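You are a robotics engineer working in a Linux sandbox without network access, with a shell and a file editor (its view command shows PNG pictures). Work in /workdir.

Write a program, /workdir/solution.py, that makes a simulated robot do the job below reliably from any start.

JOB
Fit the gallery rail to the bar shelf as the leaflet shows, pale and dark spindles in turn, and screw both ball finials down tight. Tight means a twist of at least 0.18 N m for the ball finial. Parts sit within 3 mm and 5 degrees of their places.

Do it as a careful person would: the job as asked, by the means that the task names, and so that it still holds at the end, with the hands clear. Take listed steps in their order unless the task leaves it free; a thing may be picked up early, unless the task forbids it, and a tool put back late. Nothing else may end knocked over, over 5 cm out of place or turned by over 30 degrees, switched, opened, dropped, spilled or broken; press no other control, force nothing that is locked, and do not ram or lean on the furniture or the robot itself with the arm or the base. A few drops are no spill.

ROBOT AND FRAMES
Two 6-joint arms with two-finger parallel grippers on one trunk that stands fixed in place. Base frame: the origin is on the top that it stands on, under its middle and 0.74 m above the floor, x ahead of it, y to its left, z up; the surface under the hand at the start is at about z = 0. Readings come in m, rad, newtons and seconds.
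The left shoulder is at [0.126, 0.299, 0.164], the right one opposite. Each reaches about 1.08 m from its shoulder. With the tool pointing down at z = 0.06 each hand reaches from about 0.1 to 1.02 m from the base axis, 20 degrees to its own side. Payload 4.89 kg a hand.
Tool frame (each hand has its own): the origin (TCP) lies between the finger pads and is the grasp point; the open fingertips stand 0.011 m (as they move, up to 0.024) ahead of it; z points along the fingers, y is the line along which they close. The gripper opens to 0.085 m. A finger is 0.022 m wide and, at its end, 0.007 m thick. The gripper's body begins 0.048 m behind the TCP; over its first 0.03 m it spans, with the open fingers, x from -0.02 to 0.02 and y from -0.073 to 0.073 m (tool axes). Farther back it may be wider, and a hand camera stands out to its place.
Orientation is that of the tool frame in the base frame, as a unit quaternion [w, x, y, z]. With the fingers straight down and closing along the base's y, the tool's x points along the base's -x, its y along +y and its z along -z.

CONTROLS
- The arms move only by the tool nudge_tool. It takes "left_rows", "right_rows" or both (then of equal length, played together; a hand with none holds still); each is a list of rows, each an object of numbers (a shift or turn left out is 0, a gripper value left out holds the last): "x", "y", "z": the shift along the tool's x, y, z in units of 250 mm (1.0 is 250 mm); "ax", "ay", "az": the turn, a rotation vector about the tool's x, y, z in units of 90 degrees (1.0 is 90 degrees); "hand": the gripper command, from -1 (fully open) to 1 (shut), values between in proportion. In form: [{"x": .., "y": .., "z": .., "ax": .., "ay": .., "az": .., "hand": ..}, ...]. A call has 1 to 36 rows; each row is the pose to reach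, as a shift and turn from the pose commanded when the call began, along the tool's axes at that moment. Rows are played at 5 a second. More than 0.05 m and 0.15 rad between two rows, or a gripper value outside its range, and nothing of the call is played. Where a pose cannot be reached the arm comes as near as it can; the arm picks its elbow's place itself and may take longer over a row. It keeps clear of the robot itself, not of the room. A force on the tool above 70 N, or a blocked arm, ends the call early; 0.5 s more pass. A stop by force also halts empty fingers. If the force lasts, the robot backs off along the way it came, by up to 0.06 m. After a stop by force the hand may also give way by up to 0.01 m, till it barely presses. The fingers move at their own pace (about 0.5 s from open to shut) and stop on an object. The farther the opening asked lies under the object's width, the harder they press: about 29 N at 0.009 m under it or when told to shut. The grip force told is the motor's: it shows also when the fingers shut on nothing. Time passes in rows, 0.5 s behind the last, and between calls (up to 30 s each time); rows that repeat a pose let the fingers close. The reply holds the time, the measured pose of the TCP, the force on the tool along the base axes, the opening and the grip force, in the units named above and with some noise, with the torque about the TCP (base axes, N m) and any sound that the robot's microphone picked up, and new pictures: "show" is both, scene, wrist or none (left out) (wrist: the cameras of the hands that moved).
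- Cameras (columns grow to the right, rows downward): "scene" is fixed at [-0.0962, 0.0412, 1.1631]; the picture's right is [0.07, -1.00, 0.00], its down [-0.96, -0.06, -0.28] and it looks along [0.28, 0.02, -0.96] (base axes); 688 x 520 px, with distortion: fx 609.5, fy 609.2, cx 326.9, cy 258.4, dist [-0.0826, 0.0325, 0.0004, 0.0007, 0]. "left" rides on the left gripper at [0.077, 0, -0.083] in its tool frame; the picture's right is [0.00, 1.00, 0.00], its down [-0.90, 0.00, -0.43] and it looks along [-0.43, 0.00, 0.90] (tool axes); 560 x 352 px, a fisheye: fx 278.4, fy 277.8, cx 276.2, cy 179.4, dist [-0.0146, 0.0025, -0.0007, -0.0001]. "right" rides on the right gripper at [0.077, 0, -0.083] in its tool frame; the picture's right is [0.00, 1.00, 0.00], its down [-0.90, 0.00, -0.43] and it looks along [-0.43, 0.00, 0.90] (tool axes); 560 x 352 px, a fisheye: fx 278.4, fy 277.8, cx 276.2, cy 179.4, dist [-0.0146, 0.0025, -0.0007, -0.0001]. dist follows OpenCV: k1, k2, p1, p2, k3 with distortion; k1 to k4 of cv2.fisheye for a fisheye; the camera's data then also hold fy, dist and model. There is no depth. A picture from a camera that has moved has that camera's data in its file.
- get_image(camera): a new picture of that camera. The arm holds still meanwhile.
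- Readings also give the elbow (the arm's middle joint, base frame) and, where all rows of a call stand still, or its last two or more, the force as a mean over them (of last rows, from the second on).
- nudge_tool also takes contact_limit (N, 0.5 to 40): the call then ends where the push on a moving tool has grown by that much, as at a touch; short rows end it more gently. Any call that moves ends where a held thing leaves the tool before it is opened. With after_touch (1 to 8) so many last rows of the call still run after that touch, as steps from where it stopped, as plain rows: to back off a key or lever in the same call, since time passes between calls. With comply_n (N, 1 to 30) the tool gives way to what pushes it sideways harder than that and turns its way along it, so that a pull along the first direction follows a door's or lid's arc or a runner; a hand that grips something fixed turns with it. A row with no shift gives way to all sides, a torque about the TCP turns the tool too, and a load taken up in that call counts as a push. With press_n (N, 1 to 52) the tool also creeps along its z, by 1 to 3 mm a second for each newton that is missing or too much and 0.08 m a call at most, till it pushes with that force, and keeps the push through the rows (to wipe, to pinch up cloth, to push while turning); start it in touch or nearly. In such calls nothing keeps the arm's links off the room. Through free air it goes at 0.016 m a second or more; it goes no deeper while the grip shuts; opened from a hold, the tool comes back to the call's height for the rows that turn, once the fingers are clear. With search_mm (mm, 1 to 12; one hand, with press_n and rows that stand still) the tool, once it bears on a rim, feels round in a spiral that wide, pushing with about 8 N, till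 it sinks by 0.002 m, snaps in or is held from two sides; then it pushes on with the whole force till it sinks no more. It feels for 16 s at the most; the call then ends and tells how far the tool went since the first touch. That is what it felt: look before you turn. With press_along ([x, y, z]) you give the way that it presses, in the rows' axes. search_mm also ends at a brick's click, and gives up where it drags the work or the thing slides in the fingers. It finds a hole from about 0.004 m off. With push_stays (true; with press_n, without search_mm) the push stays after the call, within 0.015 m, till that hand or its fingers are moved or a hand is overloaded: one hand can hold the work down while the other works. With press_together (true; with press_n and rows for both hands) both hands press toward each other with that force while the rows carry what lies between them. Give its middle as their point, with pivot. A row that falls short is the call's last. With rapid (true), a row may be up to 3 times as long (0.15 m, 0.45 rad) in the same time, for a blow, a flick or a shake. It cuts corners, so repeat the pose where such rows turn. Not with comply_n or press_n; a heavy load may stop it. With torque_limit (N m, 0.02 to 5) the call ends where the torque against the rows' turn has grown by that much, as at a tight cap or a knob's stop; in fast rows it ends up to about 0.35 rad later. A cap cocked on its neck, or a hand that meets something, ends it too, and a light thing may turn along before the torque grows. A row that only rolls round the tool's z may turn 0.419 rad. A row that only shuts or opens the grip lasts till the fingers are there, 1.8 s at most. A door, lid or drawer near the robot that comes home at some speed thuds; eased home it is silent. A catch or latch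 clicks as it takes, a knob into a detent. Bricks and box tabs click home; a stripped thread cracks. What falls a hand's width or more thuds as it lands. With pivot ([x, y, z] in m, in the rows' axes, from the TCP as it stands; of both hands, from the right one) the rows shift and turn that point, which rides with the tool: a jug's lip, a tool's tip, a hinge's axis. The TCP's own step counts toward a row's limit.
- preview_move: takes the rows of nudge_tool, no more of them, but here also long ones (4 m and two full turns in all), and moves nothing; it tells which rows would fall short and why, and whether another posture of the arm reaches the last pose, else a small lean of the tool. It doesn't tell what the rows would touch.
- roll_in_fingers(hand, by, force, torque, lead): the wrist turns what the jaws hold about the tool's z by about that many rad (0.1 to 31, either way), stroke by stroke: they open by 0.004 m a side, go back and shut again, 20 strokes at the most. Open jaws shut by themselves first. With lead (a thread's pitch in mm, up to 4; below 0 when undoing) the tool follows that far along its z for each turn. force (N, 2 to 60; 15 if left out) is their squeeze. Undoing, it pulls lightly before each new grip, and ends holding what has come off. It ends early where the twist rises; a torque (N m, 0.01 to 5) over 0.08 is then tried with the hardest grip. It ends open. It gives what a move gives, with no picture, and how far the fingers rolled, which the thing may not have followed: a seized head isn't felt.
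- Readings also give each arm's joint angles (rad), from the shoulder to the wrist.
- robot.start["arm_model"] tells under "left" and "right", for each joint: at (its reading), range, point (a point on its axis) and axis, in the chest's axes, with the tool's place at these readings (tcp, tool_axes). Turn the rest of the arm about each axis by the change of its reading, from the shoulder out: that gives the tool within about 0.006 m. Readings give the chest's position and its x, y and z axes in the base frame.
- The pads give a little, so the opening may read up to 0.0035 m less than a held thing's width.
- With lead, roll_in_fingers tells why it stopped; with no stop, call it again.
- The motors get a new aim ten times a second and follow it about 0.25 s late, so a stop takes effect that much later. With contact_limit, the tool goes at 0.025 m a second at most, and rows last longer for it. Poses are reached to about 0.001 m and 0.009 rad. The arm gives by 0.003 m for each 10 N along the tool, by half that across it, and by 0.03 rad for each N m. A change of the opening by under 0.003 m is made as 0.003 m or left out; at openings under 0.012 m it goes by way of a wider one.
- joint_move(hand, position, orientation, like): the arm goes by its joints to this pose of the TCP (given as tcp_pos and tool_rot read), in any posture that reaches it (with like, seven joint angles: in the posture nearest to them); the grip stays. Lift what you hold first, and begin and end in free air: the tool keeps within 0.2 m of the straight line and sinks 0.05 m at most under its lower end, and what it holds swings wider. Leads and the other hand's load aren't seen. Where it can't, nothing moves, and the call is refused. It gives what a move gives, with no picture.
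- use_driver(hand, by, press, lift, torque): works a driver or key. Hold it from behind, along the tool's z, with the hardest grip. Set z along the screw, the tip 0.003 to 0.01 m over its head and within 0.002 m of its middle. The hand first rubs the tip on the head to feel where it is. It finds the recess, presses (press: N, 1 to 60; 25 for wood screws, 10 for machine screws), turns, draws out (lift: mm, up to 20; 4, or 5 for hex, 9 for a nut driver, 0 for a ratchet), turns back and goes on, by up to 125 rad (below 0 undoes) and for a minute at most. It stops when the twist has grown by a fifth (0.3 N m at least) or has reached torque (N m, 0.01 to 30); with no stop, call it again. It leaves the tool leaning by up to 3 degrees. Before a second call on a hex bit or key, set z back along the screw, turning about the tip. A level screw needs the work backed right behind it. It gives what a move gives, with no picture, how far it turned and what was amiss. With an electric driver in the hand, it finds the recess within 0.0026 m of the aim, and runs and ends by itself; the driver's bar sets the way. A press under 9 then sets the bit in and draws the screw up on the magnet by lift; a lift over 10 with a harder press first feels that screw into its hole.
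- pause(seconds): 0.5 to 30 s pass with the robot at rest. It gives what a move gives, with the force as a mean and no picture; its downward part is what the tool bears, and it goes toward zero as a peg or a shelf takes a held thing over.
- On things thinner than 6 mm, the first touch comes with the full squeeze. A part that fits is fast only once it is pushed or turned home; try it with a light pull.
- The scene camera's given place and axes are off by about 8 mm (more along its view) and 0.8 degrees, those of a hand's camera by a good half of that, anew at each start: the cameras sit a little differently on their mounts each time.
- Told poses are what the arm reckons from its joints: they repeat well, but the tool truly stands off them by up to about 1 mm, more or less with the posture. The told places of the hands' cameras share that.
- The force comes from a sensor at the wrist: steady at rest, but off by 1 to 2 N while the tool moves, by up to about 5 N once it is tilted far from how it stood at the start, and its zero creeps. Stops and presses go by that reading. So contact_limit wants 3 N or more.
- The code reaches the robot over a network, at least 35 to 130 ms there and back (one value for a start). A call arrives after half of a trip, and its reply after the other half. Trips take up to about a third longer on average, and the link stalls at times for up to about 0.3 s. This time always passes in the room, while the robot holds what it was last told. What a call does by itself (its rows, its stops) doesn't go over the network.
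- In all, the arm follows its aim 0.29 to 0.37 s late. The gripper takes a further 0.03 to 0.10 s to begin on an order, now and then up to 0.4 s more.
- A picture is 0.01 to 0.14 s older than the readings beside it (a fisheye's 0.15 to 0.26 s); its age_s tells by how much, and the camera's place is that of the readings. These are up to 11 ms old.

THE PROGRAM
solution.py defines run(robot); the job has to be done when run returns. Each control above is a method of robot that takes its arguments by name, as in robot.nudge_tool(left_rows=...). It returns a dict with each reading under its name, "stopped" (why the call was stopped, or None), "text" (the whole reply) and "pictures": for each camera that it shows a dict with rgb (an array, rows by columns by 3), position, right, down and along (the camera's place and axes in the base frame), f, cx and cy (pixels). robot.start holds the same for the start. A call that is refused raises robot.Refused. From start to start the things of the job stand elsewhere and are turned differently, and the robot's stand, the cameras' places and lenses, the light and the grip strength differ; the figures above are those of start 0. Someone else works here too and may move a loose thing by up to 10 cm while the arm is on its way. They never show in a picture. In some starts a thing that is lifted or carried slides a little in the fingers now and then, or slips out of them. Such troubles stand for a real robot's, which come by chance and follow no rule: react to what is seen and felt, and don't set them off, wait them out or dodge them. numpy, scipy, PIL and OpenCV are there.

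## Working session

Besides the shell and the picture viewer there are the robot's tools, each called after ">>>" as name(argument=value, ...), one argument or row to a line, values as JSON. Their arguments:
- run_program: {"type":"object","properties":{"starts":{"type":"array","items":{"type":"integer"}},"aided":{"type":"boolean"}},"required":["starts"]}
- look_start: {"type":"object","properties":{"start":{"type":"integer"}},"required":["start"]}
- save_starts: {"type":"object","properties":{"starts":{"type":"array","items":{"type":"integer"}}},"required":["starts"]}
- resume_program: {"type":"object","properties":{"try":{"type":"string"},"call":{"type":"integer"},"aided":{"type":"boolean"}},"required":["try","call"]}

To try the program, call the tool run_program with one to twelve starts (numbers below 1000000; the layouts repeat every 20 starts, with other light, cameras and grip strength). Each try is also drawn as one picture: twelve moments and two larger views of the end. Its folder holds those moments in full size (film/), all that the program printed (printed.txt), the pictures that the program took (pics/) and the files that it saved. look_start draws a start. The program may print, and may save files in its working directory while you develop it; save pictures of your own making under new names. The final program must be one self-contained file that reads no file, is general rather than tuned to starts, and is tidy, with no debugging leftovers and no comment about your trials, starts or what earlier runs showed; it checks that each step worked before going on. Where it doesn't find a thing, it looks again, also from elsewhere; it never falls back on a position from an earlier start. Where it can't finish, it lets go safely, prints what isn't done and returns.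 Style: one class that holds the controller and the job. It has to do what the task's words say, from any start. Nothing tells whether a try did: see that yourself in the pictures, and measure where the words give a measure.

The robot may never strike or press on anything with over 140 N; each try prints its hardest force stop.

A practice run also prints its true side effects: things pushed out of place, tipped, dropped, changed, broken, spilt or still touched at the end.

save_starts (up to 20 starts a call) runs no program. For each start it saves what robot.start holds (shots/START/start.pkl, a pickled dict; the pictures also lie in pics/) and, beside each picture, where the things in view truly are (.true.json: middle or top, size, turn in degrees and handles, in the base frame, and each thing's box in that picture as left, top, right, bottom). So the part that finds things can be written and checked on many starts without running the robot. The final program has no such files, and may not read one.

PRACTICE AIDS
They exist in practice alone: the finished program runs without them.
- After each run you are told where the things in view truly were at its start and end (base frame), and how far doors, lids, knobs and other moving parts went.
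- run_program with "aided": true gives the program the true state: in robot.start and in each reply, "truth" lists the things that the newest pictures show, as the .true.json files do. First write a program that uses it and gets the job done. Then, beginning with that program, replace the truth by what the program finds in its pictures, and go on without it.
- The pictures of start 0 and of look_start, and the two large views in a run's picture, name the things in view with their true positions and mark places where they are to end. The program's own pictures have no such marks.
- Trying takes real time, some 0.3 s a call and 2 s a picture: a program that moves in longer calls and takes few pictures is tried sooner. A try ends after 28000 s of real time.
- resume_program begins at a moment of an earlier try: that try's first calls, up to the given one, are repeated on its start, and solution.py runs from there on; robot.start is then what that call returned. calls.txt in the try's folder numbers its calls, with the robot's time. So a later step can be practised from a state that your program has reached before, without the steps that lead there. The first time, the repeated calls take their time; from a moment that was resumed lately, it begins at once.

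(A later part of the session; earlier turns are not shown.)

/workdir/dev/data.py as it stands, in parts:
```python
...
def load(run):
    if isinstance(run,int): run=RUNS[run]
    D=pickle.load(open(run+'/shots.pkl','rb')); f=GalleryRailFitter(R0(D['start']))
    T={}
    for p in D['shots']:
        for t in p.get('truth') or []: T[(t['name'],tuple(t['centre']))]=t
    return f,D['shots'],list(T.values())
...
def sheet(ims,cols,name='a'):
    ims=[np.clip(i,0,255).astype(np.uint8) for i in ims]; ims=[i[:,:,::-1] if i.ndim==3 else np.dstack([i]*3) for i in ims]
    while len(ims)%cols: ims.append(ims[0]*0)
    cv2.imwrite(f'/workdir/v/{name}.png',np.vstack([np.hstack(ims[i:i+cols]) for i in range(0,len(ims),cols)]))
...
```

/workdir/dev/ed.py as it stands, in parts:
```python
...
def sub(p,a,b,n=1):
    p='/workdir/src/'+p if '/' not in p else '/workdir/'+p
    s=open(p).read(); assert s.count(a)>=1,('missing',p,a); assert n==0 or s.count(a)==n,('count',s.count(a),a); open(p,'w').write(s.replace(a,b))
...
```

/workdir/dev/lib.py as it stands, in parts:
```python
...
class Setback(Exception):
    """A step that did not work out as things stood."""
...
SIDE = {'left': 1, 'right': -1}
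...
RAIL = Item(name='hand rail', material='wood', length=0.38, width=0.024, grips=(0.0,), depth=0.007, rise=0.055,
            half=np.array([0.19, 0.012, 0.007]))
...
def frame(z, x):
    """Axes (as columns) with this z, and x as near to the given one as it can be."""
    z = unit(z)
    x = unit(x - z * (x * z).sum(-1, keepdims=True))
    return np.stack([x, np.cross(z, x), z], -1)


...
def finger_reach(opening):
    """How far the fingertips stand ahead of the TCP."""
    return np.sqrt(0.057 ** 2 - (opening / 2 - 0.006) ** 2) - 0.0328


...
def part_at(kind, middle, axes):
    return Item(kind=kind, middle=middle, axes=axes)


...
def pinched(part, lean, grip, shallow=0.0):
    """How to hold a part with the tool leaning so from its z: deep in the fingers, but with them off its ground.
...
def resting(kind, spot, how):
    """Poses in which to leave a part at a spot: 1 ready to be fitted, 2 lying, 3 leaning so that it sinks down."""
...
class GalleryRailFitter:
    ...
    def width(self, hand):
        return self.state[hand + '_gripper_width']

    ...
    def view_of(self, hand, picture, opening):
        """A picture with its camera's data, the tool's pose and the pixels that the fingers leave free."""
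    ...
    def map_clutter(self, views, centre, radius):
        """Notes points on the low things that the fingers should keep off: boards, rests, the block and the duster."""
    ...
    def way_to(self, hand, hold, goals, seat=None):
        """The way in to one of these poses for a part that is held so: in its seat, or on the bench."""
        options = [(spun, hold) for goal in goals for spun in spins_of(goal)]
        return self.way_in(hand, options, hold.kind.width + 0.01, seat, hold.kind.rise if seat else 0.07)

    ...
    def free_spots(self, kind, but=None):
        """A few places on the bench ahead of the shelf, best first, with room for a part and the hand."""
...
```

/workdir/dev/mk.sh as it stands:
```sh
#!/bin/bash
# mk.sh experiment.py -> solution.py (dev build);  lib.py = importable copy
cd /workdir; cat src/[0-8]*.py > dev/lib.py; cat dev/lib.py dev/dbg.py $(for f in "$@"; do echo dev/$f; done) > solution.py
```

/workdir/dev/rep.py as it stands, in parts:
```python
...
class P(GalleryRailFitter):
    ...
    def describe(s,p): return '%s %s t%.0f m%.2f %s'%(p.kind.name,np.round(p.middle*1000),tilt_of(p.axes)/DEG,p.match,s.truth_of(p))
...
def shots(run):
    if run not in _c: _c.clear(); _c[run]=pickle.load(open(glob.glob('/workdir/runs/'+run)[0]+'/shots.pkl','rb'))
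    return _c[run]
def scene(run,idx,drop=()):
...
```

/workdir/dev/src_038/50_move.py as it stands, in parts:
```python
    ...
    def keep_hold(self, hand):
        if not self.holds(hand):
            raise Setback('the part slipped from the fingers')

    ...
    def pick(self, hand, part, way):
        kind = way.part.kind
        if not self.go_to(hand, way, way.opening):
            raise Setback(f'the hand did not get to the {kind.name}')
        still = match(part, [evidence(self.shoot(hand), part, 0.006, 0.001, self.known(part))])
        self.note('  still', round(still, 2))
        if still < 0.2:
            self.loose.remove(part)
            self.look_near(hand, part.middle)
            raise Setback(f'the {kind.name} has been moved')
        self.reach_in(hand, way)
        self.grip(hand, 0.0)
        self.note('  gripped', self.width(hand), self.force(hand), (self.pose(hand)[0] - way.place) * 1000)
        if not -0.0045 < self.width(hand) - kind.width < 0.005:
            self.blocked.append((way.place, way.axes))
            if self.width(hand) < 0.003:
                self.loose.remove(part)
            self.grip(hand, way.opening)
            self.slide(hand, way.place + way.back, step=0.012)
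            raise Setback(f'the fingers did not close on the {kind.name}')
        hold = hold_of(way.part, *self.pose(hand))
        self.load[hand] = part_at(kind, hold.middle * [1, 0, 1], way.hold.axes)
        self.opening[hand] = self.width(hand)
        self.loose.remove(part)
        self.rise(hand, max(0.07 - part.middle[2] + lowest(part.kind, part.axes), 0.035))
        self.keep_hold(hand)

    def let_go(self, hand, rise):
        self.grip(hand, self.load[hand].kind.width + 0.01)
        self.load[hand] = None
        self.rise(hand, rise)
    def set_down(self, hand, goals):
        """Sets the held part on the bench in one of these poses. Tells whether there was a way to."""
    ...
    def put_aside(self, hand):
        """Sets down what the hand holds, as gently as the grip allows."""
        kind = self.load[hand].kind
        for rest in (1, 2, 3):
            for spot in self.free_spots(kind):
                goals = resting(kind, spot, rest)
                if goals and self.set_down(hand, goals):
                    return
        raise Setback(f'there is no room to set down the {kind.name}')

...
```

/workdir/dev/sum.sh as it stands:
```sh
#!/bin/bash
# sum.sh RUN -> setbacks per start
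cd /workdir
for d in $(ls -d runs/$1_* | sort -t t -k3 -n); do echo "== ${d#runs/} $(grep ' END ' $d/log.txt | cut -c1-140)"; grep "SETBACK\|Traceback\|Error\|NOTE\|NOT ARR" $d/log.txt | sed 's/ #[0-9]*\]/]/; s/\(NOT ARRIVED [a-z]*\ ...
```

```bash
cd /workdir && grep -n -i "rail" runs/038_start617/log.txt | head -30 | cut -c1-260; echo; tail -50 runs/038_start617/log.txt | head -30 | cut -c1-200
```

```text
8:[48 166 #18]   found hand rail [436.6 337.9  19.4] t3 m0.91 err[ 1.6 -0.1 -0.6] tilt 25
179:[318 840 #88] STEP hand rail -0.0 1
180:[324 854 #91]   found hand rail [437.2 337.6  19.4] t3 m0.92 err[ 2.2 -0.4 -0.6] tilt 25
185:[331 870 #93]   rail in hand [ 0.5 -2.5 -0.5 -0.3 -0.  -0. ] 0.56
189:[336 880 #94]   rail in hand [ 4.3  0.1  0.9  0.7  0.9 -0.2] 0.24
190:[336 880 #94] SETBACK the rail could not be measured in the fingers
191:[336 880 #94] STEP hand rail -0.0 2
192:[337 883 #94] SETBACK there is no room to set down the hand rail
193:[337 883 #94] STEP hand rail -0.0 3
194:[338 884 #94] SETBACK there is no room to set down the hand rail
195:[338 884 #94] STEP hand rail -0.0 4
196:[339 885 #94] SETBACK there is no room to set down the hand rail
197:[339 885 #94] STEP hand rail -0.0 5
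198:[340 886 #94] SETBACK there is no room to set down the hand rail
199:[340 886 #94] STEP hand rail -0.0 6
200:[341 887 #94] SETBACK there is no room to set down the hand rail
201:[341 887 #94] STEP hand rail -0.0 7
202:[342 888 #94] SETBACK there is no room to set down the hand rail
203:[342 888 #94] STEP hand rail -0.0 8
204:[343 889 #94] SETBACK there is no room to set down the hand rail
205:[343 889 #94] STEP hand rail -0.0 9
206:[344 890 #94] SETBACK there is no room to set down the hand rail
207:[344 890 #94] STEP hand rail -0.0 10
208:[345 891 #94] SETBACK there is no room to set down the hand rail
209:[345 891 #94] STEP hand rail -0.0 11
210:[346 892 #94] SETBACK there is no room to set down the hand rail
211:[346 892 #94] STEP hand rail -0.0 12
212:[347 892 #94] SETBACK there is no room to set down the hand rail
213:[347 892 #94] STEP hand rail -0.0 13
214:[348 894 #94] SETBACK there is no room to set down the hand rail

[324 854 #91] move right lean -0 open 42 cost 0.1/0.3 to seat [168.3  47.1 100.5] t0
[326 859 #92]   still 0.81
[328 864 #92]   gripped 0.0275 [-0.7 -0.1  0.4] [-1.4  2.2 -1.7]
[331 870 #93] shelf 0.95 [0.8 0.5 0. ] -0.15
[331 870 #93]   rail in hand [ 0.5 -2.5 -0.5 -0.3 -0.  -0. ] 0.56
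[333 873 #93]   lined up [ 0.3  0.1 39.9] 0.1
[334 875 #93]   sank [ 1.6  0.2 26.2] [ 0.5 -0.1  0.6]
[335 880 #93]   felt [ 2.  -0.6 -2. ] [-0.4 -0.3  1. ] ['the right tool went since the first touch: [0.0007, -0.0004, -0.0285]']
[336 880 #94]   rail in hand [ 4.3  0.1  0.9  0.7  0.9 -0.2] 0.24
[336 880 #94] SETBACK the rail could not be measured in the fingers
[336 880 #94] STEP hand rail -0.0 2
[337 883 #94] SETBACK there is no room to set down the hand rail
[337 883 #94] STEP hand rail -0.0 3
[338 884 #94] SETBACK there is no room to set down the hand rail
[338 884 #94] STEP hand rail -0.0 4
[339 885 #94] SETBACK there is no room to set down the hand rail
[339 885 #94] STEP hand rail -0.0 5
[340 886 #94] SETBACK there is no room to set down the hand rail
[340 886 #94] STEP hand rail -0.0 6
[341 887 #94] SETBACK there is no room to set down the hand rail
[341 887 #94] STEP hand rail -0.0 7
[342 888 #94] SETBACK there is no room to set down the hand rail
[342 888 #94] STEP hand rail -0.0 8
[343 889 #94] SETBACK there is no room to set down the hand rail
[343 889 #94] STEP hand rail -0.0 9
[344 890 #94] SETBACK there is no room to set down the hand rail
[344 890 #94] STEP hand rail -0.0 10
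[345 891 #94] SETBACK there is no room to set down the hand rail
[345 891 #94] STEP hand rail -0.0 11
[346 892 #94] SETBACK there is no room to set down the hand rail
```

```bash
cd /workdir && sed -n '324,342p;356,362p' runs/038_start617/allcalls.txt | cut -c1-250; grep -h "rail in hand" runs/03[478]*/log.txt | awk '{print $NF}' | tr '\n' ' '; cd dev; cat t.py | head -30; python t.py 038_start617 91 92 93
```

```text
324 854.4 get_image right 0 {} [474.5 319.4 140.4] [ 0.3  0.  -1. ] [ 4. 13.  0.] 0.0853 [  45.    56.1   38.    87.1   66.6 -107.1] None []
325 859.0 nudge_tool right 18 {} [436.6 340.7  92.5] [0.5 0.6 0.7] [-6.  7.  1.] 0.042 [ 54.7  58.1  39.1  94.6  90.4 -16.4] None []
326 859.0 get_image right 0 {} [436.6 340.7  92.5] [0.5 0.6 0.7] [-6.  7.  1.] 0.042 [ 54.7  58.1  39.1  94.6  90.4 -16.4] None []
327 862.2 nudge_tool right 12 {'contact_limit': 5} [435.8 340.   34.6] [-0.4 -0.1  0.3] [ 3. -6.  0.] 0.042 [ 54.7  60.1  43.9 101.4  90.4 -16.4] None []
328 863.9 nudge_tool right 1 {} [435.8 340.   34.6] [-0.7 -0.1  0.4] [  3. -10.   1.] 0.0275 [ 54.7  60.1  44.  101.4  90.4 -16.4] None []
329 865.8 nudge_tool right 6 {} [435.9 339.3 101. ] [-0.2  0.2 -1. ] [ 0. -4. -3.] 0.0273 [ 54.7  57.6  38.9  93.8  90.4 -16.4] None []
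330 870.1 nudge_tool right 18 {} [169.   47.1 170.2] [-0.5  0.3 -1. ] [ 0. -4. -1.] 0.0273 [ 60.7   1.5 115.2 116.6  90.1 -30.1] None []
331 870.1 get_image right 0 {} [169.   47.1 170.2] [-0.5  0.3 -1. ] [ 0. -4. -1.] 0.0273 [ 60.7   1.5 115.2 116.6  90.1 -30.1] None []
332 871.5 nudge_tool right 3 {} [166.3  49.3 156.3] [ 0.9  0.  -0.5] [ 3. 12.  0.] 0.0273 [ 61.1   2.7 116.3 118.9  90.1 -29.7] None []
333 872.6 nudge_tool right 2 {} [167.2  48.8 156. ] [0.4 0.3 0. ] [-1.  5.  1.] 0.0273 [ 61.    2.7 116.4 118.9  90.1 -29.9] None []
334 875.2 nudge_tool right 21 {'contact_limit': 5} [168.5  48.9 142.3] [ 0.5 -0.1  0.6] [12. -5.  0.] 0.0273 [ 60.8   3.7 117.5 121.2  90.1 -30. ] stopped in row 10 (right hand): the force on the tool changed by as much as was asked; the commanded po
335 880.5 nudge_tool right 5 {'press_n': 10, 'search_mm': 2, 'press_along': [-0.002828707176794199, -2.0005001250312593e-05, 0.9999959989997499]} [169.   48.2 114.1] [-0.4 -0.3  1. ] [-1. -4.  1.] 0.0239 [ 60.7   6.2 119.7 125.5  90.  -30.1] stopped 
336 880.5 get_image right 0 {} [169.   48.2 114.1] [-0.4 -0.3  1. ] [-1. -4.  1.] 0.0239 [ 60.7   6.2 119.7 125.5  90.  -30.1] None []
337 883.2 nudge_tool right 9 {} [168.8  47.4 220.1] [ 0.  -0.4 -1.6] [ 7.  2. -2.] 0.0239 [ 60.7  -1.2 109.9 108.3  90.  -30.1] None []
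338 884.1 nudge_tool right 1 {} [168.8  47.5 219.9] [ 0.2 -0.4 -1.3] [ 6.  4. -2.] 0.0239 [ 60.7  -1.1 109.9 108.4  90.  -30.1] None []
339 885.0 nudge_tool right 1 {} [169.2  48.5 219.5] [ 0.  -0.2 -1.5] [ 2.  2. -3.] 0.0239 [ 60.7  -1.  109.8 108.4  90.  -30.2] None []
340 886.0 nudge_tool right 1 {} [169.5  48.1 220.2] [-0.5 -0.2 -1.9] [ 4. -6. -2.] 0.0239 [ 60.7  -1.  109.7 108.3  90.  -30.2] None []
341 886.9 nudge_tool right 1 {} [169.6  48.2 220.2] [-0.2 -0.2 -2.1] [ 4. -1. -1.] 0.0239 [ 60.7  -1.  109.7 108.3  90.  -30.2] None []
342 887.9 nudge_tool right 1 {} [169.6  48.2 220.2] [-0.1 -0.2 -1.5] [ 4. -1. -2.] 0.0239 [ 60.7  -1.  109.7 108.3  90.  -30.2] None []
356 900.9 nudge_tool right 1 {} [169.6  48.2 220.2] [-0.3 -0.1 -1.8] [ 3. -2. -2.] 0.0239 [ 60.7  -1.  109.7 108.3  90.  -30.2] None []
357 906.3 nudge_tool right 36 {'contact_limit': 4} [169.4  48.2 113.9] [-0.5  0.2  0.9] [ 0. -3.  1.] 0.0239 [ 60.7   6.2 119.7 125.5  90.  -30.2] stopped in row 24 (right hand): the force on the tool changed by as much as was asked; the commanded po
358 907.4 nudge_tool right 1 {} [169.4  48.2 113.8] [0.3 0.8 0.3] [-8.  5.  0.] 0.0344 [ 60.7   6.2 119.7 125.5  90.  -30.2] None []
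359 910.2 nudge_tool right 11 {} [169.6  48.1 234. ] [ 0.6  0.  -0.6] [ 1.  8. -4.] 0.0344 [ 60.6  -1.7 108.3 106.2  90.  -30.2] None []
0.97 0.94 0.95 0.98 0.98 0.87 0.84 1.0 0.94 0.96 0.98 1.0 1.0 1.0 0.99 0.99 1.0 0.97 0.97 0.99 0.99 0.99 0.97 1.0 0.99 0.91 0.92 0.89 0.93 1.0 0.98 1.0 0.86 0.93 0.95 0.96 0.88 0.94 1.0 0.85 1.0 0.87 0.9 0.9 0.98 1.0 0.56 0.24 from data import *
import sys
run=glob.glob('/workdir/runs/%s*'%sys.argv[1])[0]
D=pickle.load(open(run+'/shots.pkl','rb')); S=D['shots']
ims=[]
for i in map(int,sys.argv[2:]):
    im=cv2.resize(S[i]['rgb'].astype(np.float32),None,fx=.7,fy=.7,interpolation=cv2.INTER_AREA)
    cv2.putText(im,str(i),(5,20),0,.7,(255,255,0),2); ims.append(im)
sheet(ims,3)
```

View /workdir/v/a.png

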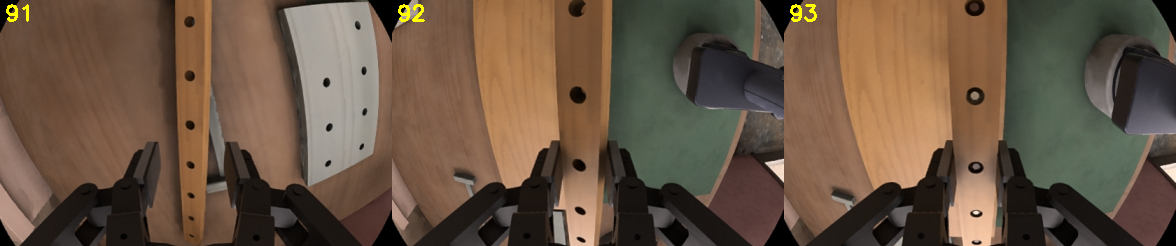

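```bash
cd /workdir/dev && cat t12.py | head -50; cat data.py | head -60; head -22 ../runs/038_start617/log.txt | cut -c1-140
```

```text
from rep import *
import time
def case(run,idx,kind=DARK):
    f,V=scene(run,idx); part=[p for p in f.loose if p.kind is kind][-1]; f.loose.remove(part)
    part=max(fit_part([part],V,f.known()),f.fit_turned(kind,part.middle,V),key=lambda p:p.match); f.loose.append(part); f.map_clutter(V,part.middle,.07); f.hand='right'
    print(run,f.describe(part),np.round(part.axes[:,2],2),len(f.clutter.data))
    seat=[s for s in f.seats if not s.filled][0]
    for h in SIDE:
        W=f.ways_to_take(h,part,(0,12,25,35,45,55,70,90,110,125,140))
        print(h,[(round(np.arctan2(w.hold.axes[0,2],-w.hold.axes[2,2])/DEG),round(w.cost,1)) for w in W])
        t=time.time(); m=f.next_move([h],part,seat); print('  ',m and (round(m.take.cost,1),round(m.cost,1),m.seat is not None),round(time.time()-t,1))
    return f,V,part
if __name__=='__main__':
    case('025_start14',[103,104,105]); case('025_start14',[109,110,111]); case('025_start14',[118,119,120]); case('025_start25',[65,66,67]); case('025_start25',[105,106,107])
import glob,pickle,re,numpy as np,cv2
from lib import *
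np.set_printoptions(precision=4, suppress=True, linewidth=220)
RUNS=sorted(glob.glob('/workdir/runs/008_*')+glob.glob('/workdir/runs/009_*')+glob.glob('/workdir/runs/010_*'),key=lambda r:int(r.split('start')[-1])%20)
class R0:
    def __init__(s,st): s.start=st
def load(run):
    if isinstance(run,int): run=RUNS[run]
    D=pickle.load(open(run+'/shots.pkl','rb')); f=GalleryRailFitter(R0(D['start']))
    T={}
    for p in D['shots']:
        for t in p.get('truth') or []: T[(t['name'],tuple(t['centre']))]=t
    return f,D['shots'],list(T.values())
def views(f,S,tag=None,hand=None):
    return [f.view_of(p['hand'],p,p['opening']) for p in S if (tag is None or p['tag'] in tag.split()) and (hand is None or p['hand']==hand)]
def sheet(ims,cols,name='a'):
    ims=[np.clip(i,0,255).astype(np.uint8) for i in ims]; ims=[i[:,:,::-1] if i.ndim==3 else np.dstack([i]*3) for i in ims]
    while len(ims)%cols: ims.append(ims[0]*0)
    cv2.imwrite(f'/workdir/v/{name}.png',np.vstack([np.hstack(ims[i:i+cols]) for i in range(0,len(ims),cols)]))
def cal(n):
    f,S,T=load(n); f.sh={}
    for hand in SIDE:
        f.sh[hand]=f.spot_shelf(views(f,S,'over',hand)[0]); f.calibrate(hand,views(f,S,'over cal',hand),f.sh[hand])
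    f.shelf=f.sh['left']
    return f,S,T
def crop(v,c,r=.035,n=140):
    px=project(v,c); h=v.focus[0]*r/np.linalg.norm(c-v.eye)
    g=np.stack(np.meshgrid(np.linspace(-h,h,n),np.linspace(-h,h,n)),-1)+px
    return sample(v.rgb,g,cv2.INTER_CUBIC)
[18 76 #5] calibrated left 0.9962 [ 2.5 -0.1  2.7  2.6  7.7 -6.1  4.3 -3.1 -0.3  6.6 -0.3] [0.2 0.  0. ]
[20 82 #6] leaflet 0.8032 [ 0.5 -0.3  0. ] -87.0
[27 101 #9]   found end post [ 327.6 -192.2   39.8] t0 m0.91 err[0.6 0.8 0.8] tilt 0
[27 101 #9]   found end post [ 367.2 -273.2   13.2] t89 m0.93 err[0.2 1.8 2.2] tilt 90
[27 101 #9]   found ball finial [ 238.5 -163.3   22.4] t27 m0.77 err[-1.5  0.7  6.4] tilt 162
[27 101 #9]   found ball finial [ 274.8 -366.1   18.1] t87 m0.67 err[0.8 0.9 5.1] tilt 81
[40 152 #14] calibrated right 1.0 [-5.5  1.5  0.7 -5.7 -5.9  3.3  7.6 -0.3 -0.5 -6.5 -0.1] [0.2 0.  0. ]
[48 166 #18]   found hand rail [436.6 337.9  19.4] t3 m0.91 err[ 1.6 -0.1 -0.6] tilt 25
[48 166 #18]   found pale spindle [239.4 340.7  52.6] t0 m0.90 err[-0.6  0.7 -0.4] tilt 0
[48 166 #18]   found pale spindle [239.6 390.8  53.3] t0 m0.87 err[-0.4  0.8  0.3] tilt 0
[48 166 #18]   found pale spindle [239.6 290.4  54.2] t0 m0.88 err[-0.4  0.4  1.2] tilt 0
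[48 166 #18]   found pale spindle [239.6 440.9  53.3] t0 m0.89 err[-0.4  0.9  0.3] tilt 0
[48 166 #18]   found dark spindle [299.6 340.7  52.5] t0 m0.72 err[-0.4  0.7 -0.5] tilt 0
[48 166 #18]   found dark spindle [299.6 390.8  52.4] t0 m0.68 err[-0.4  0.8 -0.6] tilt 0
[48 166 #18]   found dark spindle [299.7 441.2  52.8] t0 m0.63 err[-0.3  1.2 -0.2] tilt 0
[48 166 #18] STEP pale spindle 0.126 1
[54 184 #21]   found pale spindle [239.7 289.9  51.4] t0 m0.86 err[-0.3 -0.1 -1.6] tilt 0
[54 184 #21] move right lean -12 open 32 cost 0.2/0.6 to seat [170.8 -78.9  65. ] t0
[56 189 #22]   still 0.77
[58 193 #22]   gripped 0.0145 [-0.2  0.4  0.8] [-0.6  0.5  0.7]
[63 215 #23] shelf 0.96 [ 0.3 -0.2  0. ] 0.04
[66 219 #23]   lined up [-0.8  0.1 32.1] 0.1
```

```bash
cd /workdir && ls runs/038_start617 runs/038_start617/film; python -c "
import cv2
im=cv2.imread('runs/038_start617/film.png'); print(im.shape)
h=im.shape[0]
cv2.imwrite('v/a.png', im[int(h*0.55):])"
```

```text
runs/038_start617:
allcalls.txt
calls.txt
film
film.png
log.txt
pics
printed.txt
shots.pkl
solution.py

runs/038_start617/film:
00_0s.png
01_47s.png
02_95s.png
03_127s.png
04_161s.png
05_211s.png
06_297s.png
07_376s.png
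08_473s.png
09_586s.png
10_814s.png
11_910s.png
(1000, 1280, 3)
```

View /workdir/v/a.png

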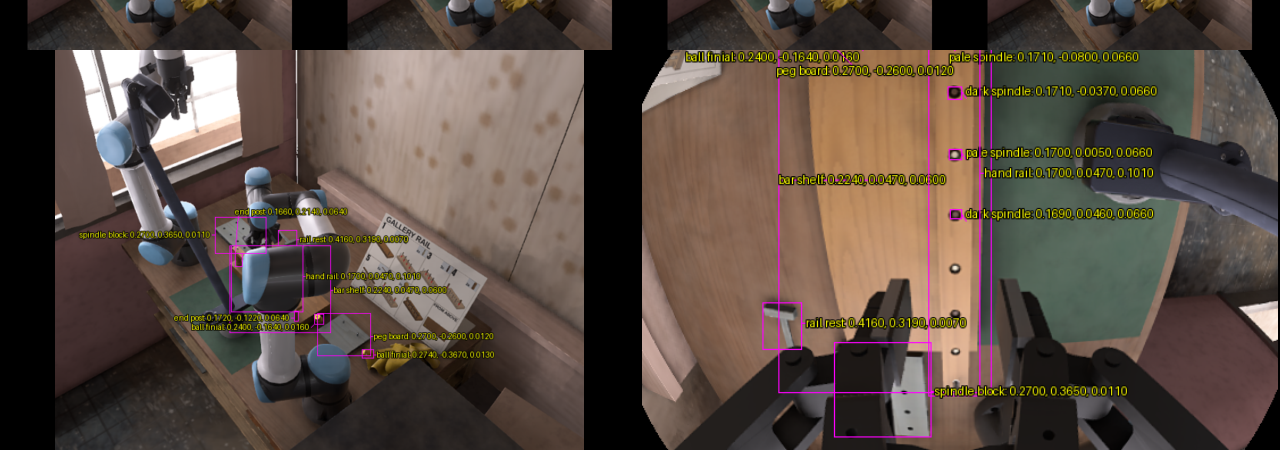

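```bash
cd /workdir/dev && cat rep.py; cat > t20.py <<'E'
from rep import *
import sys
run=sys.argv[1]
f,V=scene(run,[88,89,90])
print([f.describe(p) for p in f.loose], len(f.clutter.data))
D=pickle.load(open(glob.glob('/workdir/runs/%s*'%run)[0]+'/shots.pkl','rb')); S=D['shots']
W=[f.view_of(p['hand'],p,p['opening']) for p in S[14:18]]
f.map_clutter(W,np.array([0.32,0.38,0.02]),0.22)
f.map_clutter(V,np.array([0.437,0.338,0.02]),0.07)
f.loose=[p for p in f.loose if p.kind is not RAIL]
print(f.leaflet, f.unseen)
print(f.free_spots(RAIL))
im=np.zeros((800,1200,3),np.uint8)
for p in f.clutter.data: cv2.circle(im,(int(700-p[1]*1000),int(750-p[0]*1000)),1,(255,255,255) if p[2]<.01 else (255,0,0),-1)
for s in f.free_spots(RAIL): cv2.circle(im,(int(700-s[1]*1000),int(750-s[0]*1000)),4,(0,255,0),-1)
sheet([im],1)
E
python t20.py 038_start617
```

```text
# offline replay of saved shots of whole-job runs
from data import *
KINDS={k.name:k for k in (PALE,DARK,POST,FINIAL,RAIL,SHELF)}
class P(GalleryRailFitter):
    quiet=False
    def note(s,*a):
        if not s.quiet: print(*a)
    def truth_of(s,part):
        T=[t for t in s.T if t['name']==part.kind.name]
        if not T: return ''
        t=min(T,key=lambda t:np.linalg.norm(part.middle-t['centre'])); return 'err%s tilt %s'%(np.round((part.middle-t['centre'])*1000,1),t.get('tilt'))
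    def describe(s,p): return '%s %s t%.0f m%.2f %s'%(p.kind.name,np.round(p.middle*1000),tilt_of(p.axes)/DEG,p.match,s.truth_of(p))
_c={}
def shots(run):
    if run not in _c: _c.clear(); _c[run]=pickle.load(open(glob.glob('/workdir/runs/'+run)[0]+'/shots.pkl','rb'))
    return _c[run]
def scene(run,idx,drop=()):
    D=shots(run); f=P(R0(D['start'])); S=[D['shots'][i] for i in idx]; p=S[-1]
    f.mount[p['hand']]=p['mount']; f.wood[p['hand']]=p['wood']; f.unseen=[]
    K=[part_at(KINDS[n],m,a) for n,m,a in p['known']]
    f.shelf=Item(place=K[0].middle-K[0].axes@[0,SHELF.half[1]-HOLE_INSET,-SHELF.half[2]],axes=K[0].axes)
    f.shelf_level={h:f.shelf.place[2] for h in SIDE}
    for s in f.seats: s.along*=np.sign(f.shelf.axes[1,0])
    for k in K[1:]:
        seat=[s for s in f.seats if s.kind is k.kind and np.linalg.norm(f.seated(s).middle-k.middle)<.001]
        if seat: seat[0].filled=True
        elif k.kind not in drop: f.loose.append(k)
    T={}
    for q in S:
        for t in q.get('truth') or []: T[(t['name'],tuple(t['centre']))]=t
    f.T=list(T.values())
    return f,[f.view_of(q['hand'],q,q['opening']) for q in S]
def marks(run,pat):
    return [(int(re.search(r'#(\d+)\]',l).group(1)),l.strip()) for l in open(glob.glob('/workdir/runs/'+run)[0]+'/log.txt') if re.search(pat,l)]Traceback (most recent call last):
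  File "/workdir/dev/t20.py", line 5, in <module>
    print([f.describe(p) for p in f.loose], len(f.clutter.data))
           ~~~~~~~~~~^^^
  File "/workdir/dev/rep.py", line 12, in describe
    def describe(s,p): return '%s %s t%.0f m%.2f %s'%(p.kind.name,np.round(p.middle*1000),tilt_of(p.axes)/DEG,p.match,s.truth_of(p))
                                                                                                              ^^^^^^^
AttributeError: 'Item' object has no attribute 'match'
```

```bash
cd /workdir/dev && sed -i '5d' t20.py && sed -i 's/^print(f.leaflet, f.unseen)/lean=turn(-87*DEG*Z)@turn(-LEAFLET_LEAN*X); f.leaflet=box(np.array([0.452,-0.31,0])+lean@[0,0.08,0.143],lean,[0.44,0.172,0.3])/' t20.py && cat >> t20.py <<'E'
hold=pinched(part_at(RAIL,np.array([.4,.3,.02]),frame(Z,Y)),0.0,0.0)
for sp in f.free_spots(RAIL):
    for h in SIDE:
        w=f.way_to(h,hold,resting(RAIL,sp,1)); print(sp,h,w and w.cost)
print(hold.middle, finger_reach(0.034), finger_reach(0.024))
E
python t20.py 038_start617
```

```text
[array([0.56, 0.25, 0.01]), array([0.56, 0.31, 0.01]), array([0.56, 0.37, 0.01])]
[0.56 0.25 0.01] left 0.03972487489822317
[0.56 0.25 0.01] right 0.06727362537389138
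[0.56 0.31 0.01] left 0.043547815467273814
[0.56 0.31 0.01] right 0.08237506002580554
[0.56 0.37 0.01] left 0.04745153261622696
[0.56 0.37 0.01] right None
[0.     0.     0.0193] 0.023128525816438247 0.023883330883073553
```

View /workdir/v/a.png

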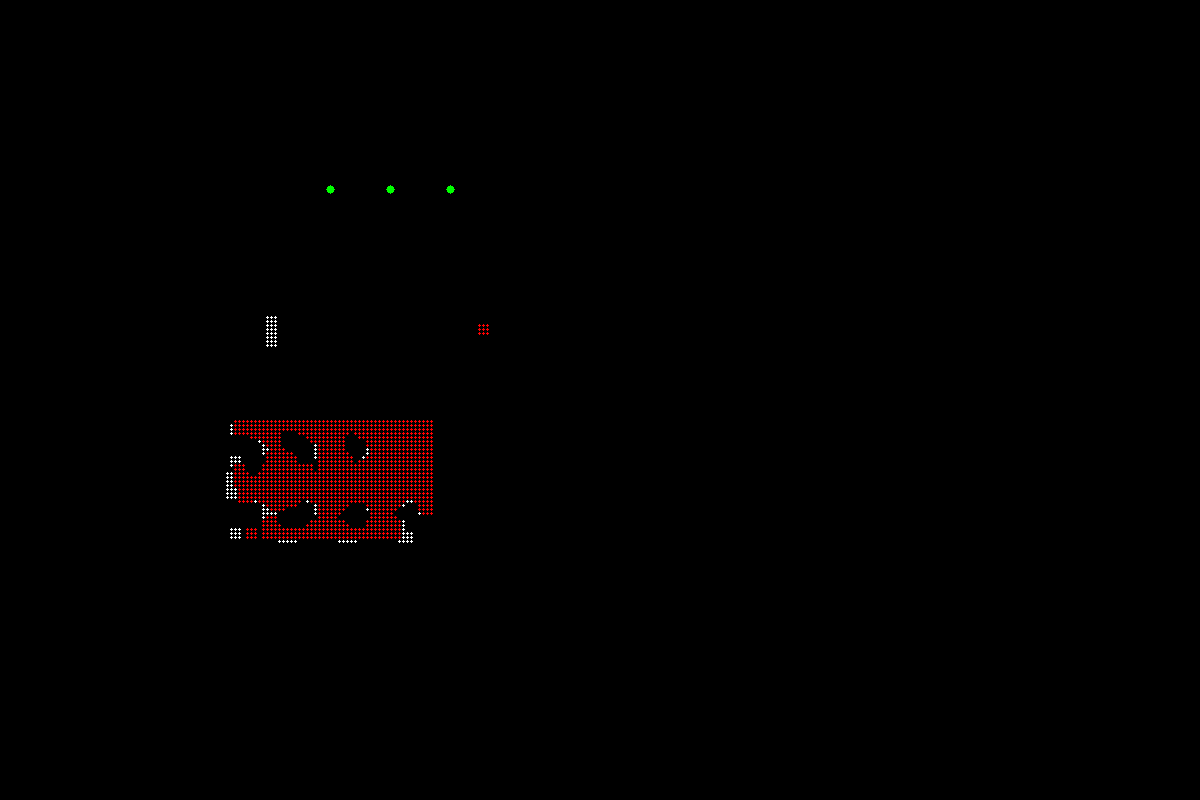

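```bash
cd /workdir && for d in runs/02[3-6]_* runs/034_* runs/03[78]_*; do awk '/STEP hand rail/{r=1} /STEP ball/{r=0} r&&/gripped/{printf "%s ", $5}' $d/log.txt; done; echo; grep -h "meet the robot" runs/03[478]*/allcalls.txt | sed 's/\[[^]]*\] \[[^]]*\] 0\./ 0./' | cut -c1-260; cd dev; cat >> t20.py <<'E'
hold.middle=np.array([0,-0.0025,0.0157])
print([f.way_to(h,hold,resting(RAIL,sp,1)) for sp in f.free_spots(RAIL) for h in SIDE])
E
python t20.py 038_start617 | tail -1
```

```text
0.0239 0.0239 0.0141 0.024 0.0241 0.0 0.0 0.024 0.0139 0.0241 0.024 0.0241 0.024 0.0239 0.024 0.0272 0.0241 0.0239 0.024 0.0241 0.0241 0.0241 0.0272 0.024 0.024 0.024 0.014 0.0239 0.024 0.014 0.0241 0.024 0.0239 0.024 0.024 0.024 0.0239 0.024 0.024 0.0272 0.0241 0.024 0.024 0.0241 0.0241 0.0241 0.0241 0.014 0.0241 0.0241 0.0241 0.014 0.0242 0.0241 0.0239 0.0239 0.024 0.0239 0.024 0.024 0.0241 0.0241 0.014 0.0242 0.0239 0.0239 0.024 0.0241 0.014 0.0239 0.0239 0.024 0.024 0.0275 
324 918.0 nudge_tool right 36 {} [ 133.7 -114.9  167.5]  0.0851 [  89.1    6.   159.   203.6  147.  -134.3] None ["right hand out of reach, approached as far as the arm can: row 19 (row 19: the arm would meet the robot's body"]
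77 227.2 nudge_tool right 24 {} [167.1 305.8  78.6]  0.0851 [  73.4   35.3  102.8  172.7   97.1 -168.5] None ["right hand out of reach, approached as far as the arm can: row 22 (row 22: the arm would meet the robot's body", 'head pan, tilt: [0.201, 1.162]']
446 1182.9 nudge_tool right 11 {'contact_limit': 5} [ 206.3 -278.7   68.7]  0.0408 [  2.9 -47.2 158.4 111.2  90.1 167.7] None ["right hand out of reach, approached as far as the arm can: row 11 (row 11: the arm would meet the robot's body"]
457 1215.9 nudge_tool right 11 {'contact_limit': 5} [ 206.6 -278.8   69.7]  0.0404 [   2.5  -47.9  158.5  110.7   89.8 -162.2] None ["right hand out of reach, approached as far as the arm can: row 11 (row 11: the arm would meet the robot's body"]
499 1440.2 nudge_tool left 36 {} [ 124.8 -284.1   82.5]  0.085 [  66.8   37.3   80.1  109.3   69.7 -108.6] None ["left hand out of reach, approached as far as the arm can: row 33 (row 33: the arm would meet the robot's body;"]
500 1441.0 nudge_tool left 1 {} [ 124.7 -284.    82.6]  0.085 [  66.8   37.3   80.1  109.3   69.7 -108.6] None ["left hand out of reach, approached as far as the arm can: row 1 (row 1: the arm would meet the robot's body; s"]
73 211.2 nudge_tool right 24 {} [168.3 308.8  80.9]  0.0851 [  73.3   35.2  102.1  171.7   96.6 -168.5] None ["right hand out of reach, approached as far as the arm can: row 22 (row 22: the arm would meet the robot's body", 'head pan, tilt: [0.201, 1.162]']
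113 353.2 nudge_tool right 12 {'contact_limit': 5} [192.2 439.   85.5]  0.0324 [ 65.5  55.3  50.3 108.1  65.1 -83.7] None ["right hand out of reach, approached as far as the arm can: row 11 (row 11: the arm would meet the robot's body", 'head pan, tilt: [0.283
[None, None, None, None, None, None]
```

```bash
cd /workdir/dev && python - <<'E'
from ed import *
sub('50_move.py','''        """Sets down what the hand holds, as gently as the grip allows."""
        kind = self.load[hand].kind
        for rest in (1, 2, 3):
            for spot in self.free_spots(kind):
                goals = resting(kind, spot, rest)
                if goals and self.set_down(hand, goals):
                    return
''','''        """Sets down what the hand holds, as gently as the grip allows: the fingertips may reach the bench first."""
        kind = self.load[hand].kind
        for rest, gap, spot in product((1, 2, 3), (0, 0.005), self.free_spots(kind)):
            goals = [part_at(kind, goal.middle + gap * Z, goal.axes) for goal in resting(kind, spot, rest)]
            if goals and self.set_down(hand, goals):
                return
''')
sub('50_move.py','''0.035))
        self.keep_hold(hand)
''','''0.035))
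        self.keep_hold(hand)
        if kind is RAIL and self.width(hand) > kind.width + 0.0015:
            raise Setback('the rail sits askew in the fingers')
''')
E
cd .. && dev/mk.sh job.py && cd dev && timeout 500 python t19.py 17 | tail -3
```

```text
52 [[ 0.018  -0.0237]]
[] []
17 3903 15s []
```

>>> run_program(
  starts=[617,17],
  aided=true,
)

```text
start 617: the program ran to its end; ended at 1837 s after 540 calls; force stops 0; side effects: none; picture: runs/039_start617/film.png
truly, at the start (base frame, m): bar shelf middle [0.225, 0.047, 0.06], turned -89.0 degrees; pale spindle middle [0.24, 0.44, 0.053], turned -90.0 degrees; dark spindle middle [0.3, 0.44, 0.053], turned -90.0 degrees; pale spindle middle [0.24, 0.39, 0.053], turned -90.0 degrees; dark spindle middle [0.3, 0.39, 0.053], turned -90.0 degrees; pale spindle middle [0.24, 0.34, 0.053], turned -90.0 degrees; dark spindle middle [0.3, 0.34, 0.053], turned -90.0 degrees; pale spindle middle [0.24, 0.29, 0.053], turned -90.0 degrees; end post middle [0.327, -0.193, 0.039], turned 103.0 degrees; end post middle [0.367, -0.275, 0.011], turned -90.0 degrees; hand rail middle [0.435, 0.338, 0.02], turned -109.0 degrees; ball finial middle [0.24, -0.164, 0.016], turned 90.0 degrees; ball finial middle [0.274, -0.367, 0.013], turned -119.0 degrees; gallery rail leaflet middle [0.548, -0.309, 0.133], turned -88.0 degrees; rail rest middle [0.416, 0.319, 0.007], turned -95.0 degrees; net curtain middle [0.591, 0.629, 0.67], its own corners [[0.472, 0.64, 0.17], [0.691, 0.635, 0.163], [0.713, 0.631, 1.163], [0.49, 0.628, 1.17]], 1% lying open
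truly, at the end (base frame, m): bar shelf middle [0.223, 0.048, 0.06], turned -90.0 degrees; pale spindle middle [0.167, 0.174, 0.066], turned -90.0 degrees; dark spindle middle [0.167, 0.132, 0.066], turned -75.0 degrees; pale spindle middle [0.167, 0.09, 0.066], turned -15.0 degrees; dark spindle middle [0.168, 0.048, 0.066], turned -61.0 degrees; pale spindle middle [0.168, 0.006, 0.066], turned -15.0 degrees; dark spindle middle [0.168, -0.036, 0.066], turned -75.0 degrees; pale spindle middle [0.168, -0.078, 0.066], turned 15.0 degrees; end post middle [0.168, -0.12, 0.064], turned 146.0 degrees; end post middle [0.168, 0.216, 0.064], turned 33.0 degrees; hand rail middle [0.168, 0.048, 0.101], turned -90.0 degrees; ball finial middle [0.167, 0.216, 0.125], turned 161.0 degrees; ball finial middle [0.168, -0.12, 0.125], turned 40.0 degrees

start 17: the program ran to its end; ended at 1976 s after 561 calls; force stops 0; side effects: none; picture: runs/039_start17/film.png
truly, at the start (base frame, m): bar shelf middle [0.225, 0.047, 0.06], turned -89.0 degrees; pale spindle middle [0.24, 0.44, 0.053], turned -90.0 degrees; dark spindle middle [0.3, 0.44, 0.053], turned -90.0 degrees; pale spindle middle [0.24, 0.39, 0.053], turned -90.0 degrees; dark spindle middle [0.3, 0.39, 0.053], turned -90.0 degrees; pale spindle middle [0.24, 0.34, 0.053], turned -90.0 degrees; dark spindle middle [0.3, 0.34, 0.053], turned -90.0 degrees; pale spindle middle [0.24, 0.29, 0.053], turned -90.0 degrees; end post middle [0.327, -0.193, 0.039], turned 103.0 degrees; end post middle [0.367, -0.275, 0.011], turned -90.0 degrees; hand rail middle [0.435, 0.338, 0.02], turned -109.0 degrees; ball finial middle [0.24, -0.164, 0.016], turned 90.0 degrees; ball finial middle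 [0.274, -0.367, 0.013], turned -119.0 degrees; gallery rail leaflet middle [0.548, -0.309, 0.133], turned -88.0 degrees; rail rest middle [0.416, 0.319, 0.007], turned -95.0 degrees; spindle block middle [0.27, 0.365, 0.011], turned -90.0 degrees
truly, at the end (base frame, m): bar shelf middle [0.224, 0.048, 0.06], turned -89.0 degrees; pale spindle middle [0.168, 0.173, 0.066], turned -90.0 degrees; dark spindle middle [0.168, 0.132, 0.066], turned -76.0 degrees; pale spindle middle [0.168, 0.09, 0.066], turned -15.0 degrees; dark spindle middle [0.169, 0.047, 0.066], turned -75.0 degrees; pale spindle middle [0.169, 0.006, 0.066], turned -119.0 degrees; dark spindle middle [0.17, -0.036, 0.066], turned -75.0 degrees; pale spindle middle [0.17, -0.078, 0.066], turned 18.0 degrees; end post middle [0.17, -0.121, 0.064], turned 111.0 degrees; end post middle [0.167, 0.216, 0.064], turned -76.0 degrees; hand rail middle [0.169, 0.047, 0.101], turned -90.0 degrees; ball finial middle [0.167, 0.216, 0.125], turned -71.0 degrees; ball finial middle [0.17, -0.12, 0.125], turned 118.0 degrees
```

```bash
cd /workdir; grep -c leant runs/039*/allcalls.txt; dev/sum.sh 039 130; awk '/STEP hand rail/{r=1} /STEP ball/{r=0} r' runs/039_start617/log.txt | cut -c1-150; grep roll_in runs/039_start617/allcalls.txt | cut -c1-330
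```

```text
runs/039_start17/allcalls.txt:0
runs/039_start617/allcalls.txt:0
== 039_start17 [561 1976 #154] END [('e', 2, True), ('h', 3, True), ('b', 3, np.True_), ('b', 10, np.True_)]
  322 SETBACK the rail sits askew in the fingers 
  339 SETBACK the part slipped from the fingers 
  438 SETBACK the fingers stopped 4 mm short of the ball finial 
  461 SETBACK the fingers stopped 8 mm short of the ball finial 
== 039_start617 [540 1837 #147] END [('e', 2, True), ('h', 2, True), ('b', 4, np.True_), ('b', 7, np.True_)]
  322 SETBACK the rail sits askew in the fingers 
  365 NOTE heard: thud 
  365 SETBACK the left arm was stopped on its way: stopped in row 36 (left hand): the held thing left the tool; the commanded pose i 
  455 SETBACK the fingers stopped 10 mm short of the ball finial 
[311 817 #88] STEP hand rail -0.0 1
[317 831 #91]   found hand rail [437.2 337.6  19.5] t3 m0.96 err[ 2.2 -0.4 -0.5] tilt 25
[317 831 #91] move right lean -0 open 42 cost 0.1/0.3 to seat [169.6  47.5 100.7] t0
[319 836 #92]   still 0.81
[321 840 #92]   gripped 0.0273 [-0.1  0.4  0.6] [ 0.8 -1.2  0.4]
[322 842 #92] SETBACK the rail sits askew in the fingers
[322 842 #92] STEP hand rail -0.0 2
[326 852 #92]   set down [ 0.3 -1.3  4.1] [0.6 0.6 0.8]
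[334 866 #95]   found hand rail [557.1 248.6   6.6] t0 m1.00 err[ 0.1  0.6 -0.4] tilt 0
[334 866 #95] move right lean -0 open 42 cost 0.0/0.3 to seat [169.6  47.5 100.7] t0
[336 871 #96]   still 0.85
[338 876 #96]   gripped 0.0239 [-0.4 -0.3  0.6] [ 0.1 -0.8 -0.3]
[341 882 #97] shelf 0.98 [0.2 0.  0. ] -0.12
[341 882 #97]   rail in hand [-0.   0.2  0.3  0.  -0.3  0.3] 0.97
[342 884 #97]   lined up [-0.2 -0.2 40.1] 0.1
[343 888 #97]   sank [-0.3 -0.4  7.4] [0.9 0.9 0.8]
[344 893 #97]   felt [-1.4 -0.5  0.1] [ 1.6  0.8 -1. ] ['the right tool went since the first touch: [-0.0014, 0.0007, -0.0075]']
[345 893 #98]   rail in hand [ 0.2 -0.2  0.  -2.   0.2  0.3] 1.0
[349 901 #99] shelf 0.72 [-0.1  0.   0. ] 0.16
[349 901 #99]   seat hand rail -0.0 0.79 0
426 1154.1 roll_in_fingers left 0 {'by': 12.566370614359172, 'lead': 1.0, 'torque': 0.27} [ 170.9 -119.9  143.8] [ 0.9 -0.3  0. ] [ 4. 13. -1.] 0.0412 [ 64.3  12.8 106.6 119.1  89.8  18.9] None ['fingers rolled: 12.566', 'strokes: 6']
427 1204.5 roll_in_fingers left 0 {'by': 12.566370614359172, 'lead': 1.0, 'torque': 0.27} [ 170.8 -120.2  141. ] [ 0.6 -0.5 -0.7] [ 6. 10. -1.] 0.0412 [ 64.   12.7 107.4 120.4  89.2  18.8] None ['fingers rolled: 12.566', 'strokes: 6']
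428 1254.9 roll_in_fingers left 0 {'by': 12.566370614359172, 'lead': 1.0, 'torque': 0.27} [ 170.1 -119.9  139.3] [ 0.9 -0.5 -0.9] [ 6. 16. -2.] 0.0412 [ 63.7  12.6 107.8 120.9  88.4  18.3] None ['fingers rolled: 12.566', 'strokes: 6']
429 1292.0 roll_in_fingers left 0 {'by': 12.566370614359172, 'lead': 1.0, 'torque': 0.27} [ 169.5 -119.5  138.4] [ 0.3 -0.3 -0.8] [4. 5. 0.] 0.0412 [ 63.5  12.4 108.2 121.4  87.9   7.6] the twist at the wrist rose to the torque asked for ['fingers rolled: 3.019', 'strokes: 5', 'stopped: the twist at the wrist rose to the torque 
430 1317.8 roll_in_fingers left 0 {'by': 3.141592653589793, 'lead': 1.0, 'torque': 0.27} [ 169.2 -119.3  137.9] [ 0.2 -0.4 -0.6] [ 7.  6. -1.] 0.0412 [ 63.4  12.3 108.5 121.8  87.6  19.7] the twist at the wrist rose to the torque asked for ['fingers rolled: 2.793', 'strokes: 4', 'stopped: the twist at the wrist rose to the torqu
529 1657.9 roll_in_fingers right 0 {'by': 12.566370614359172, 'lead': 1.0, 'torque': 0.27} [167.2 215.8 145.1] [ 0.6  1.3 -1.4] [-16.   8.  -1.] 0.0412 [ 68.5  24.1  90.9 115.5  90.3  68.4] None ['fingers rolled: 12.566', 'strokes: 5']
530 1707.2 roll_in_fingers right 0 {'by': 12.566370614359172, 'lead': 1.0, 'torque': 0.27} [167.5 216.2 143.1] [ 0.7  0.8 -0.6] [-9. 10. -1.] 0.0412 [ 68.8  24.4  90.6 115.4  91.1  68.5] None ['fingers rolled: 12.566', 'strokes: 5']
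531 1758.0 roll_in_fingers right 0 {'by': 12.566370614359172, 'lead': 1.0, 'torque': 0.27} [167.1 216.  140.5] [ 0.1  1.2 -0.9] [-13.   3.  -2.] 0.0412 [ 68.7  24.6  90.7 115.4  90.7  67.9] None ['fingers rolled: 12.566', 'strokes: 5']
532 1769.6 roll_in_fingers right 0 {'by': 12.566370614359172, 'lead': 1.0, 'torque': 0.27} [167.  215.9 140.4] [ 0.   1.4 -0.8] [-15.  -2.  -2.] 0.0412 [ 68.8  24.5  91.  115.8  90.9  79.6] the twist at the wrist rose to the torque asked for ['fingers rolled: 0.017', 'strokes: 2', 'stopped: the twist at the wrist rose to the tor
533 1797.7 roll_in_fingers right 0 {'by': 3.141592653589793, 'lead': 1.0, 'torque': 0.27} [167.8 215.6 140.1] [ 0.   1.4 -0.7] [-16.   1.  -1.] 0.0416 [ 68.7  24.6  91.  115.8  90.9  89.3] None ['fingers rolled: 3.142', 'strokes: 4']
534 1810.8 roll_in_fingers right 0 {'by': 3.141592653589793, 'lead': 1.0, 'torque': 0.22} [167.2 215.4 140. ] [-0.5  0.5 -0.6] [-5. -6. -1.] 0.0416 [ 68.8  24.4  91.3 116.2  90.9 110.9] the twist at the wrist rose to the torque asked for ['fingers rolled: 0.279', 'strokes: 2', 'stopped: the twist at the wrist rose to the torque 
535 1822.5 roll_in_fingers right 0 {'by': 3.141592653589793, 'lead': 1.0, 'torque': 0.22} [166.4 215.7 140. ] [-0.4  0.9 -0.6] [-10.  -6.  -2.] 0.0407 [ 68.9  24.3  91.6 116.8  91.  112.1] the twist at the wrist rose to the torque asked for ['fingers rolled: 0.017', 'strokes: 2', 'stopped: the twist at the wrist rose to the torq
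```

```bash
cd /workdir && python dev/final.py /workdir/solution.py && grep -n "truth\|open(\|pickle\|print(" solution.py; python -c "import solution" && md5sum solution.py && cp -r src dev/src_040
```

```text
unused: ['run', '__init__']
long: []
1941 lines
1924:            print(f'The hand stays over the bench: {setback}.')
1935:            print(f'Stopped: {setback}. Not done: {left}.')
2854e3cf62d7a4f02a8cbe80cff6be49  solution.py
```

>>> run_program(
  starts=[700],
)

```text
start 700: the program ran to its end; ended at 1682 s after 466 calls; force stops 0; side effects: none; picture: runs/040_start700/film.png
truly, at the start (base frame, m): bar shelf middle [0.251, 0.053, 0.06], turned -94.0 degrees; pale spindle middle [0.19, 0.49, 0.053], turned -90.0 degrees; dark spindle middle [0.25, 0.49, 0.053], turned -90.0 degrees; pale spindle middle [0.19, 0.44, 0.053], turned -90.0 degrees; dark spindle middle [0.25, 0.44, 0.053], turned -90.0 degrees; pale spindle middle [0.19, 0.39, 0.053], turned -90.0 degrees; dark spindle middle [0.25, 0.39, 0.053], turned -90.0 degrees; pale spindle middle [0.19, 0.34, 0.053], turned -90.0 degrees; end post middle [0.212, -0.265, 0.039], turned 110.0 degrees; end post middle [0.248, -0.212, 0.039], turned -115.0 degrees; hand rail middle [0.387, 0.366, 0.017], turned -100.0 degrees; ball finial middle [0.18, -0.155, 0.022], turned 64.0 degrees; ball finial middle [0.139, -0.274, 0.017], turned -156.0 degrees; rail rest middle [0.348, 0.372, 0.007], turned -82.0 degrees; gallery rail leaflet middle [0.507, -0.291, 0.133], turned -87.0 degrees; spindle block middle [0.22, 0.415, 0.011], turned -90.0 degrees
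truly, at the end (base frame, m): bar shelf middle [0.249, 0.053, 0.06], turned -94.0 degrees; pale spindle middle [0.203, 0.182, 0.066], turned -90.0 degrees; dark spindle middle [0.201, 0.141, 0.066], turned 60.0 degrees; pale spindle middle [0.197, 0.099, 0.066], turned -30.0 degrees; dark spindle middle [0.194, 0.057, 0.066], turned 30.0 degrees; pale spindle middle [0.191, 0.015, 0.066], turned -31.0 degrees; dark spindle middle [0.188, -0.027, 0.066], turned 90.0 degrees; pale spindle middle [0.185, -0.069, 0.066], turned 44.0 degrees; end post middle [0.207, 0.224, 0.064], turned 140.0 degrees; end post middle [0.181, -0.111, 0.064], turned -70.0 degrees; hand rail middle [0.194, 0.056, 0.101], turned -94.0 degrees; ball finial middle [0.207, 0.224, 0.125], turned -67.0 degrees; ball finial middle [0.181, -0.111, 0.125], turned -120.0 degrees
```

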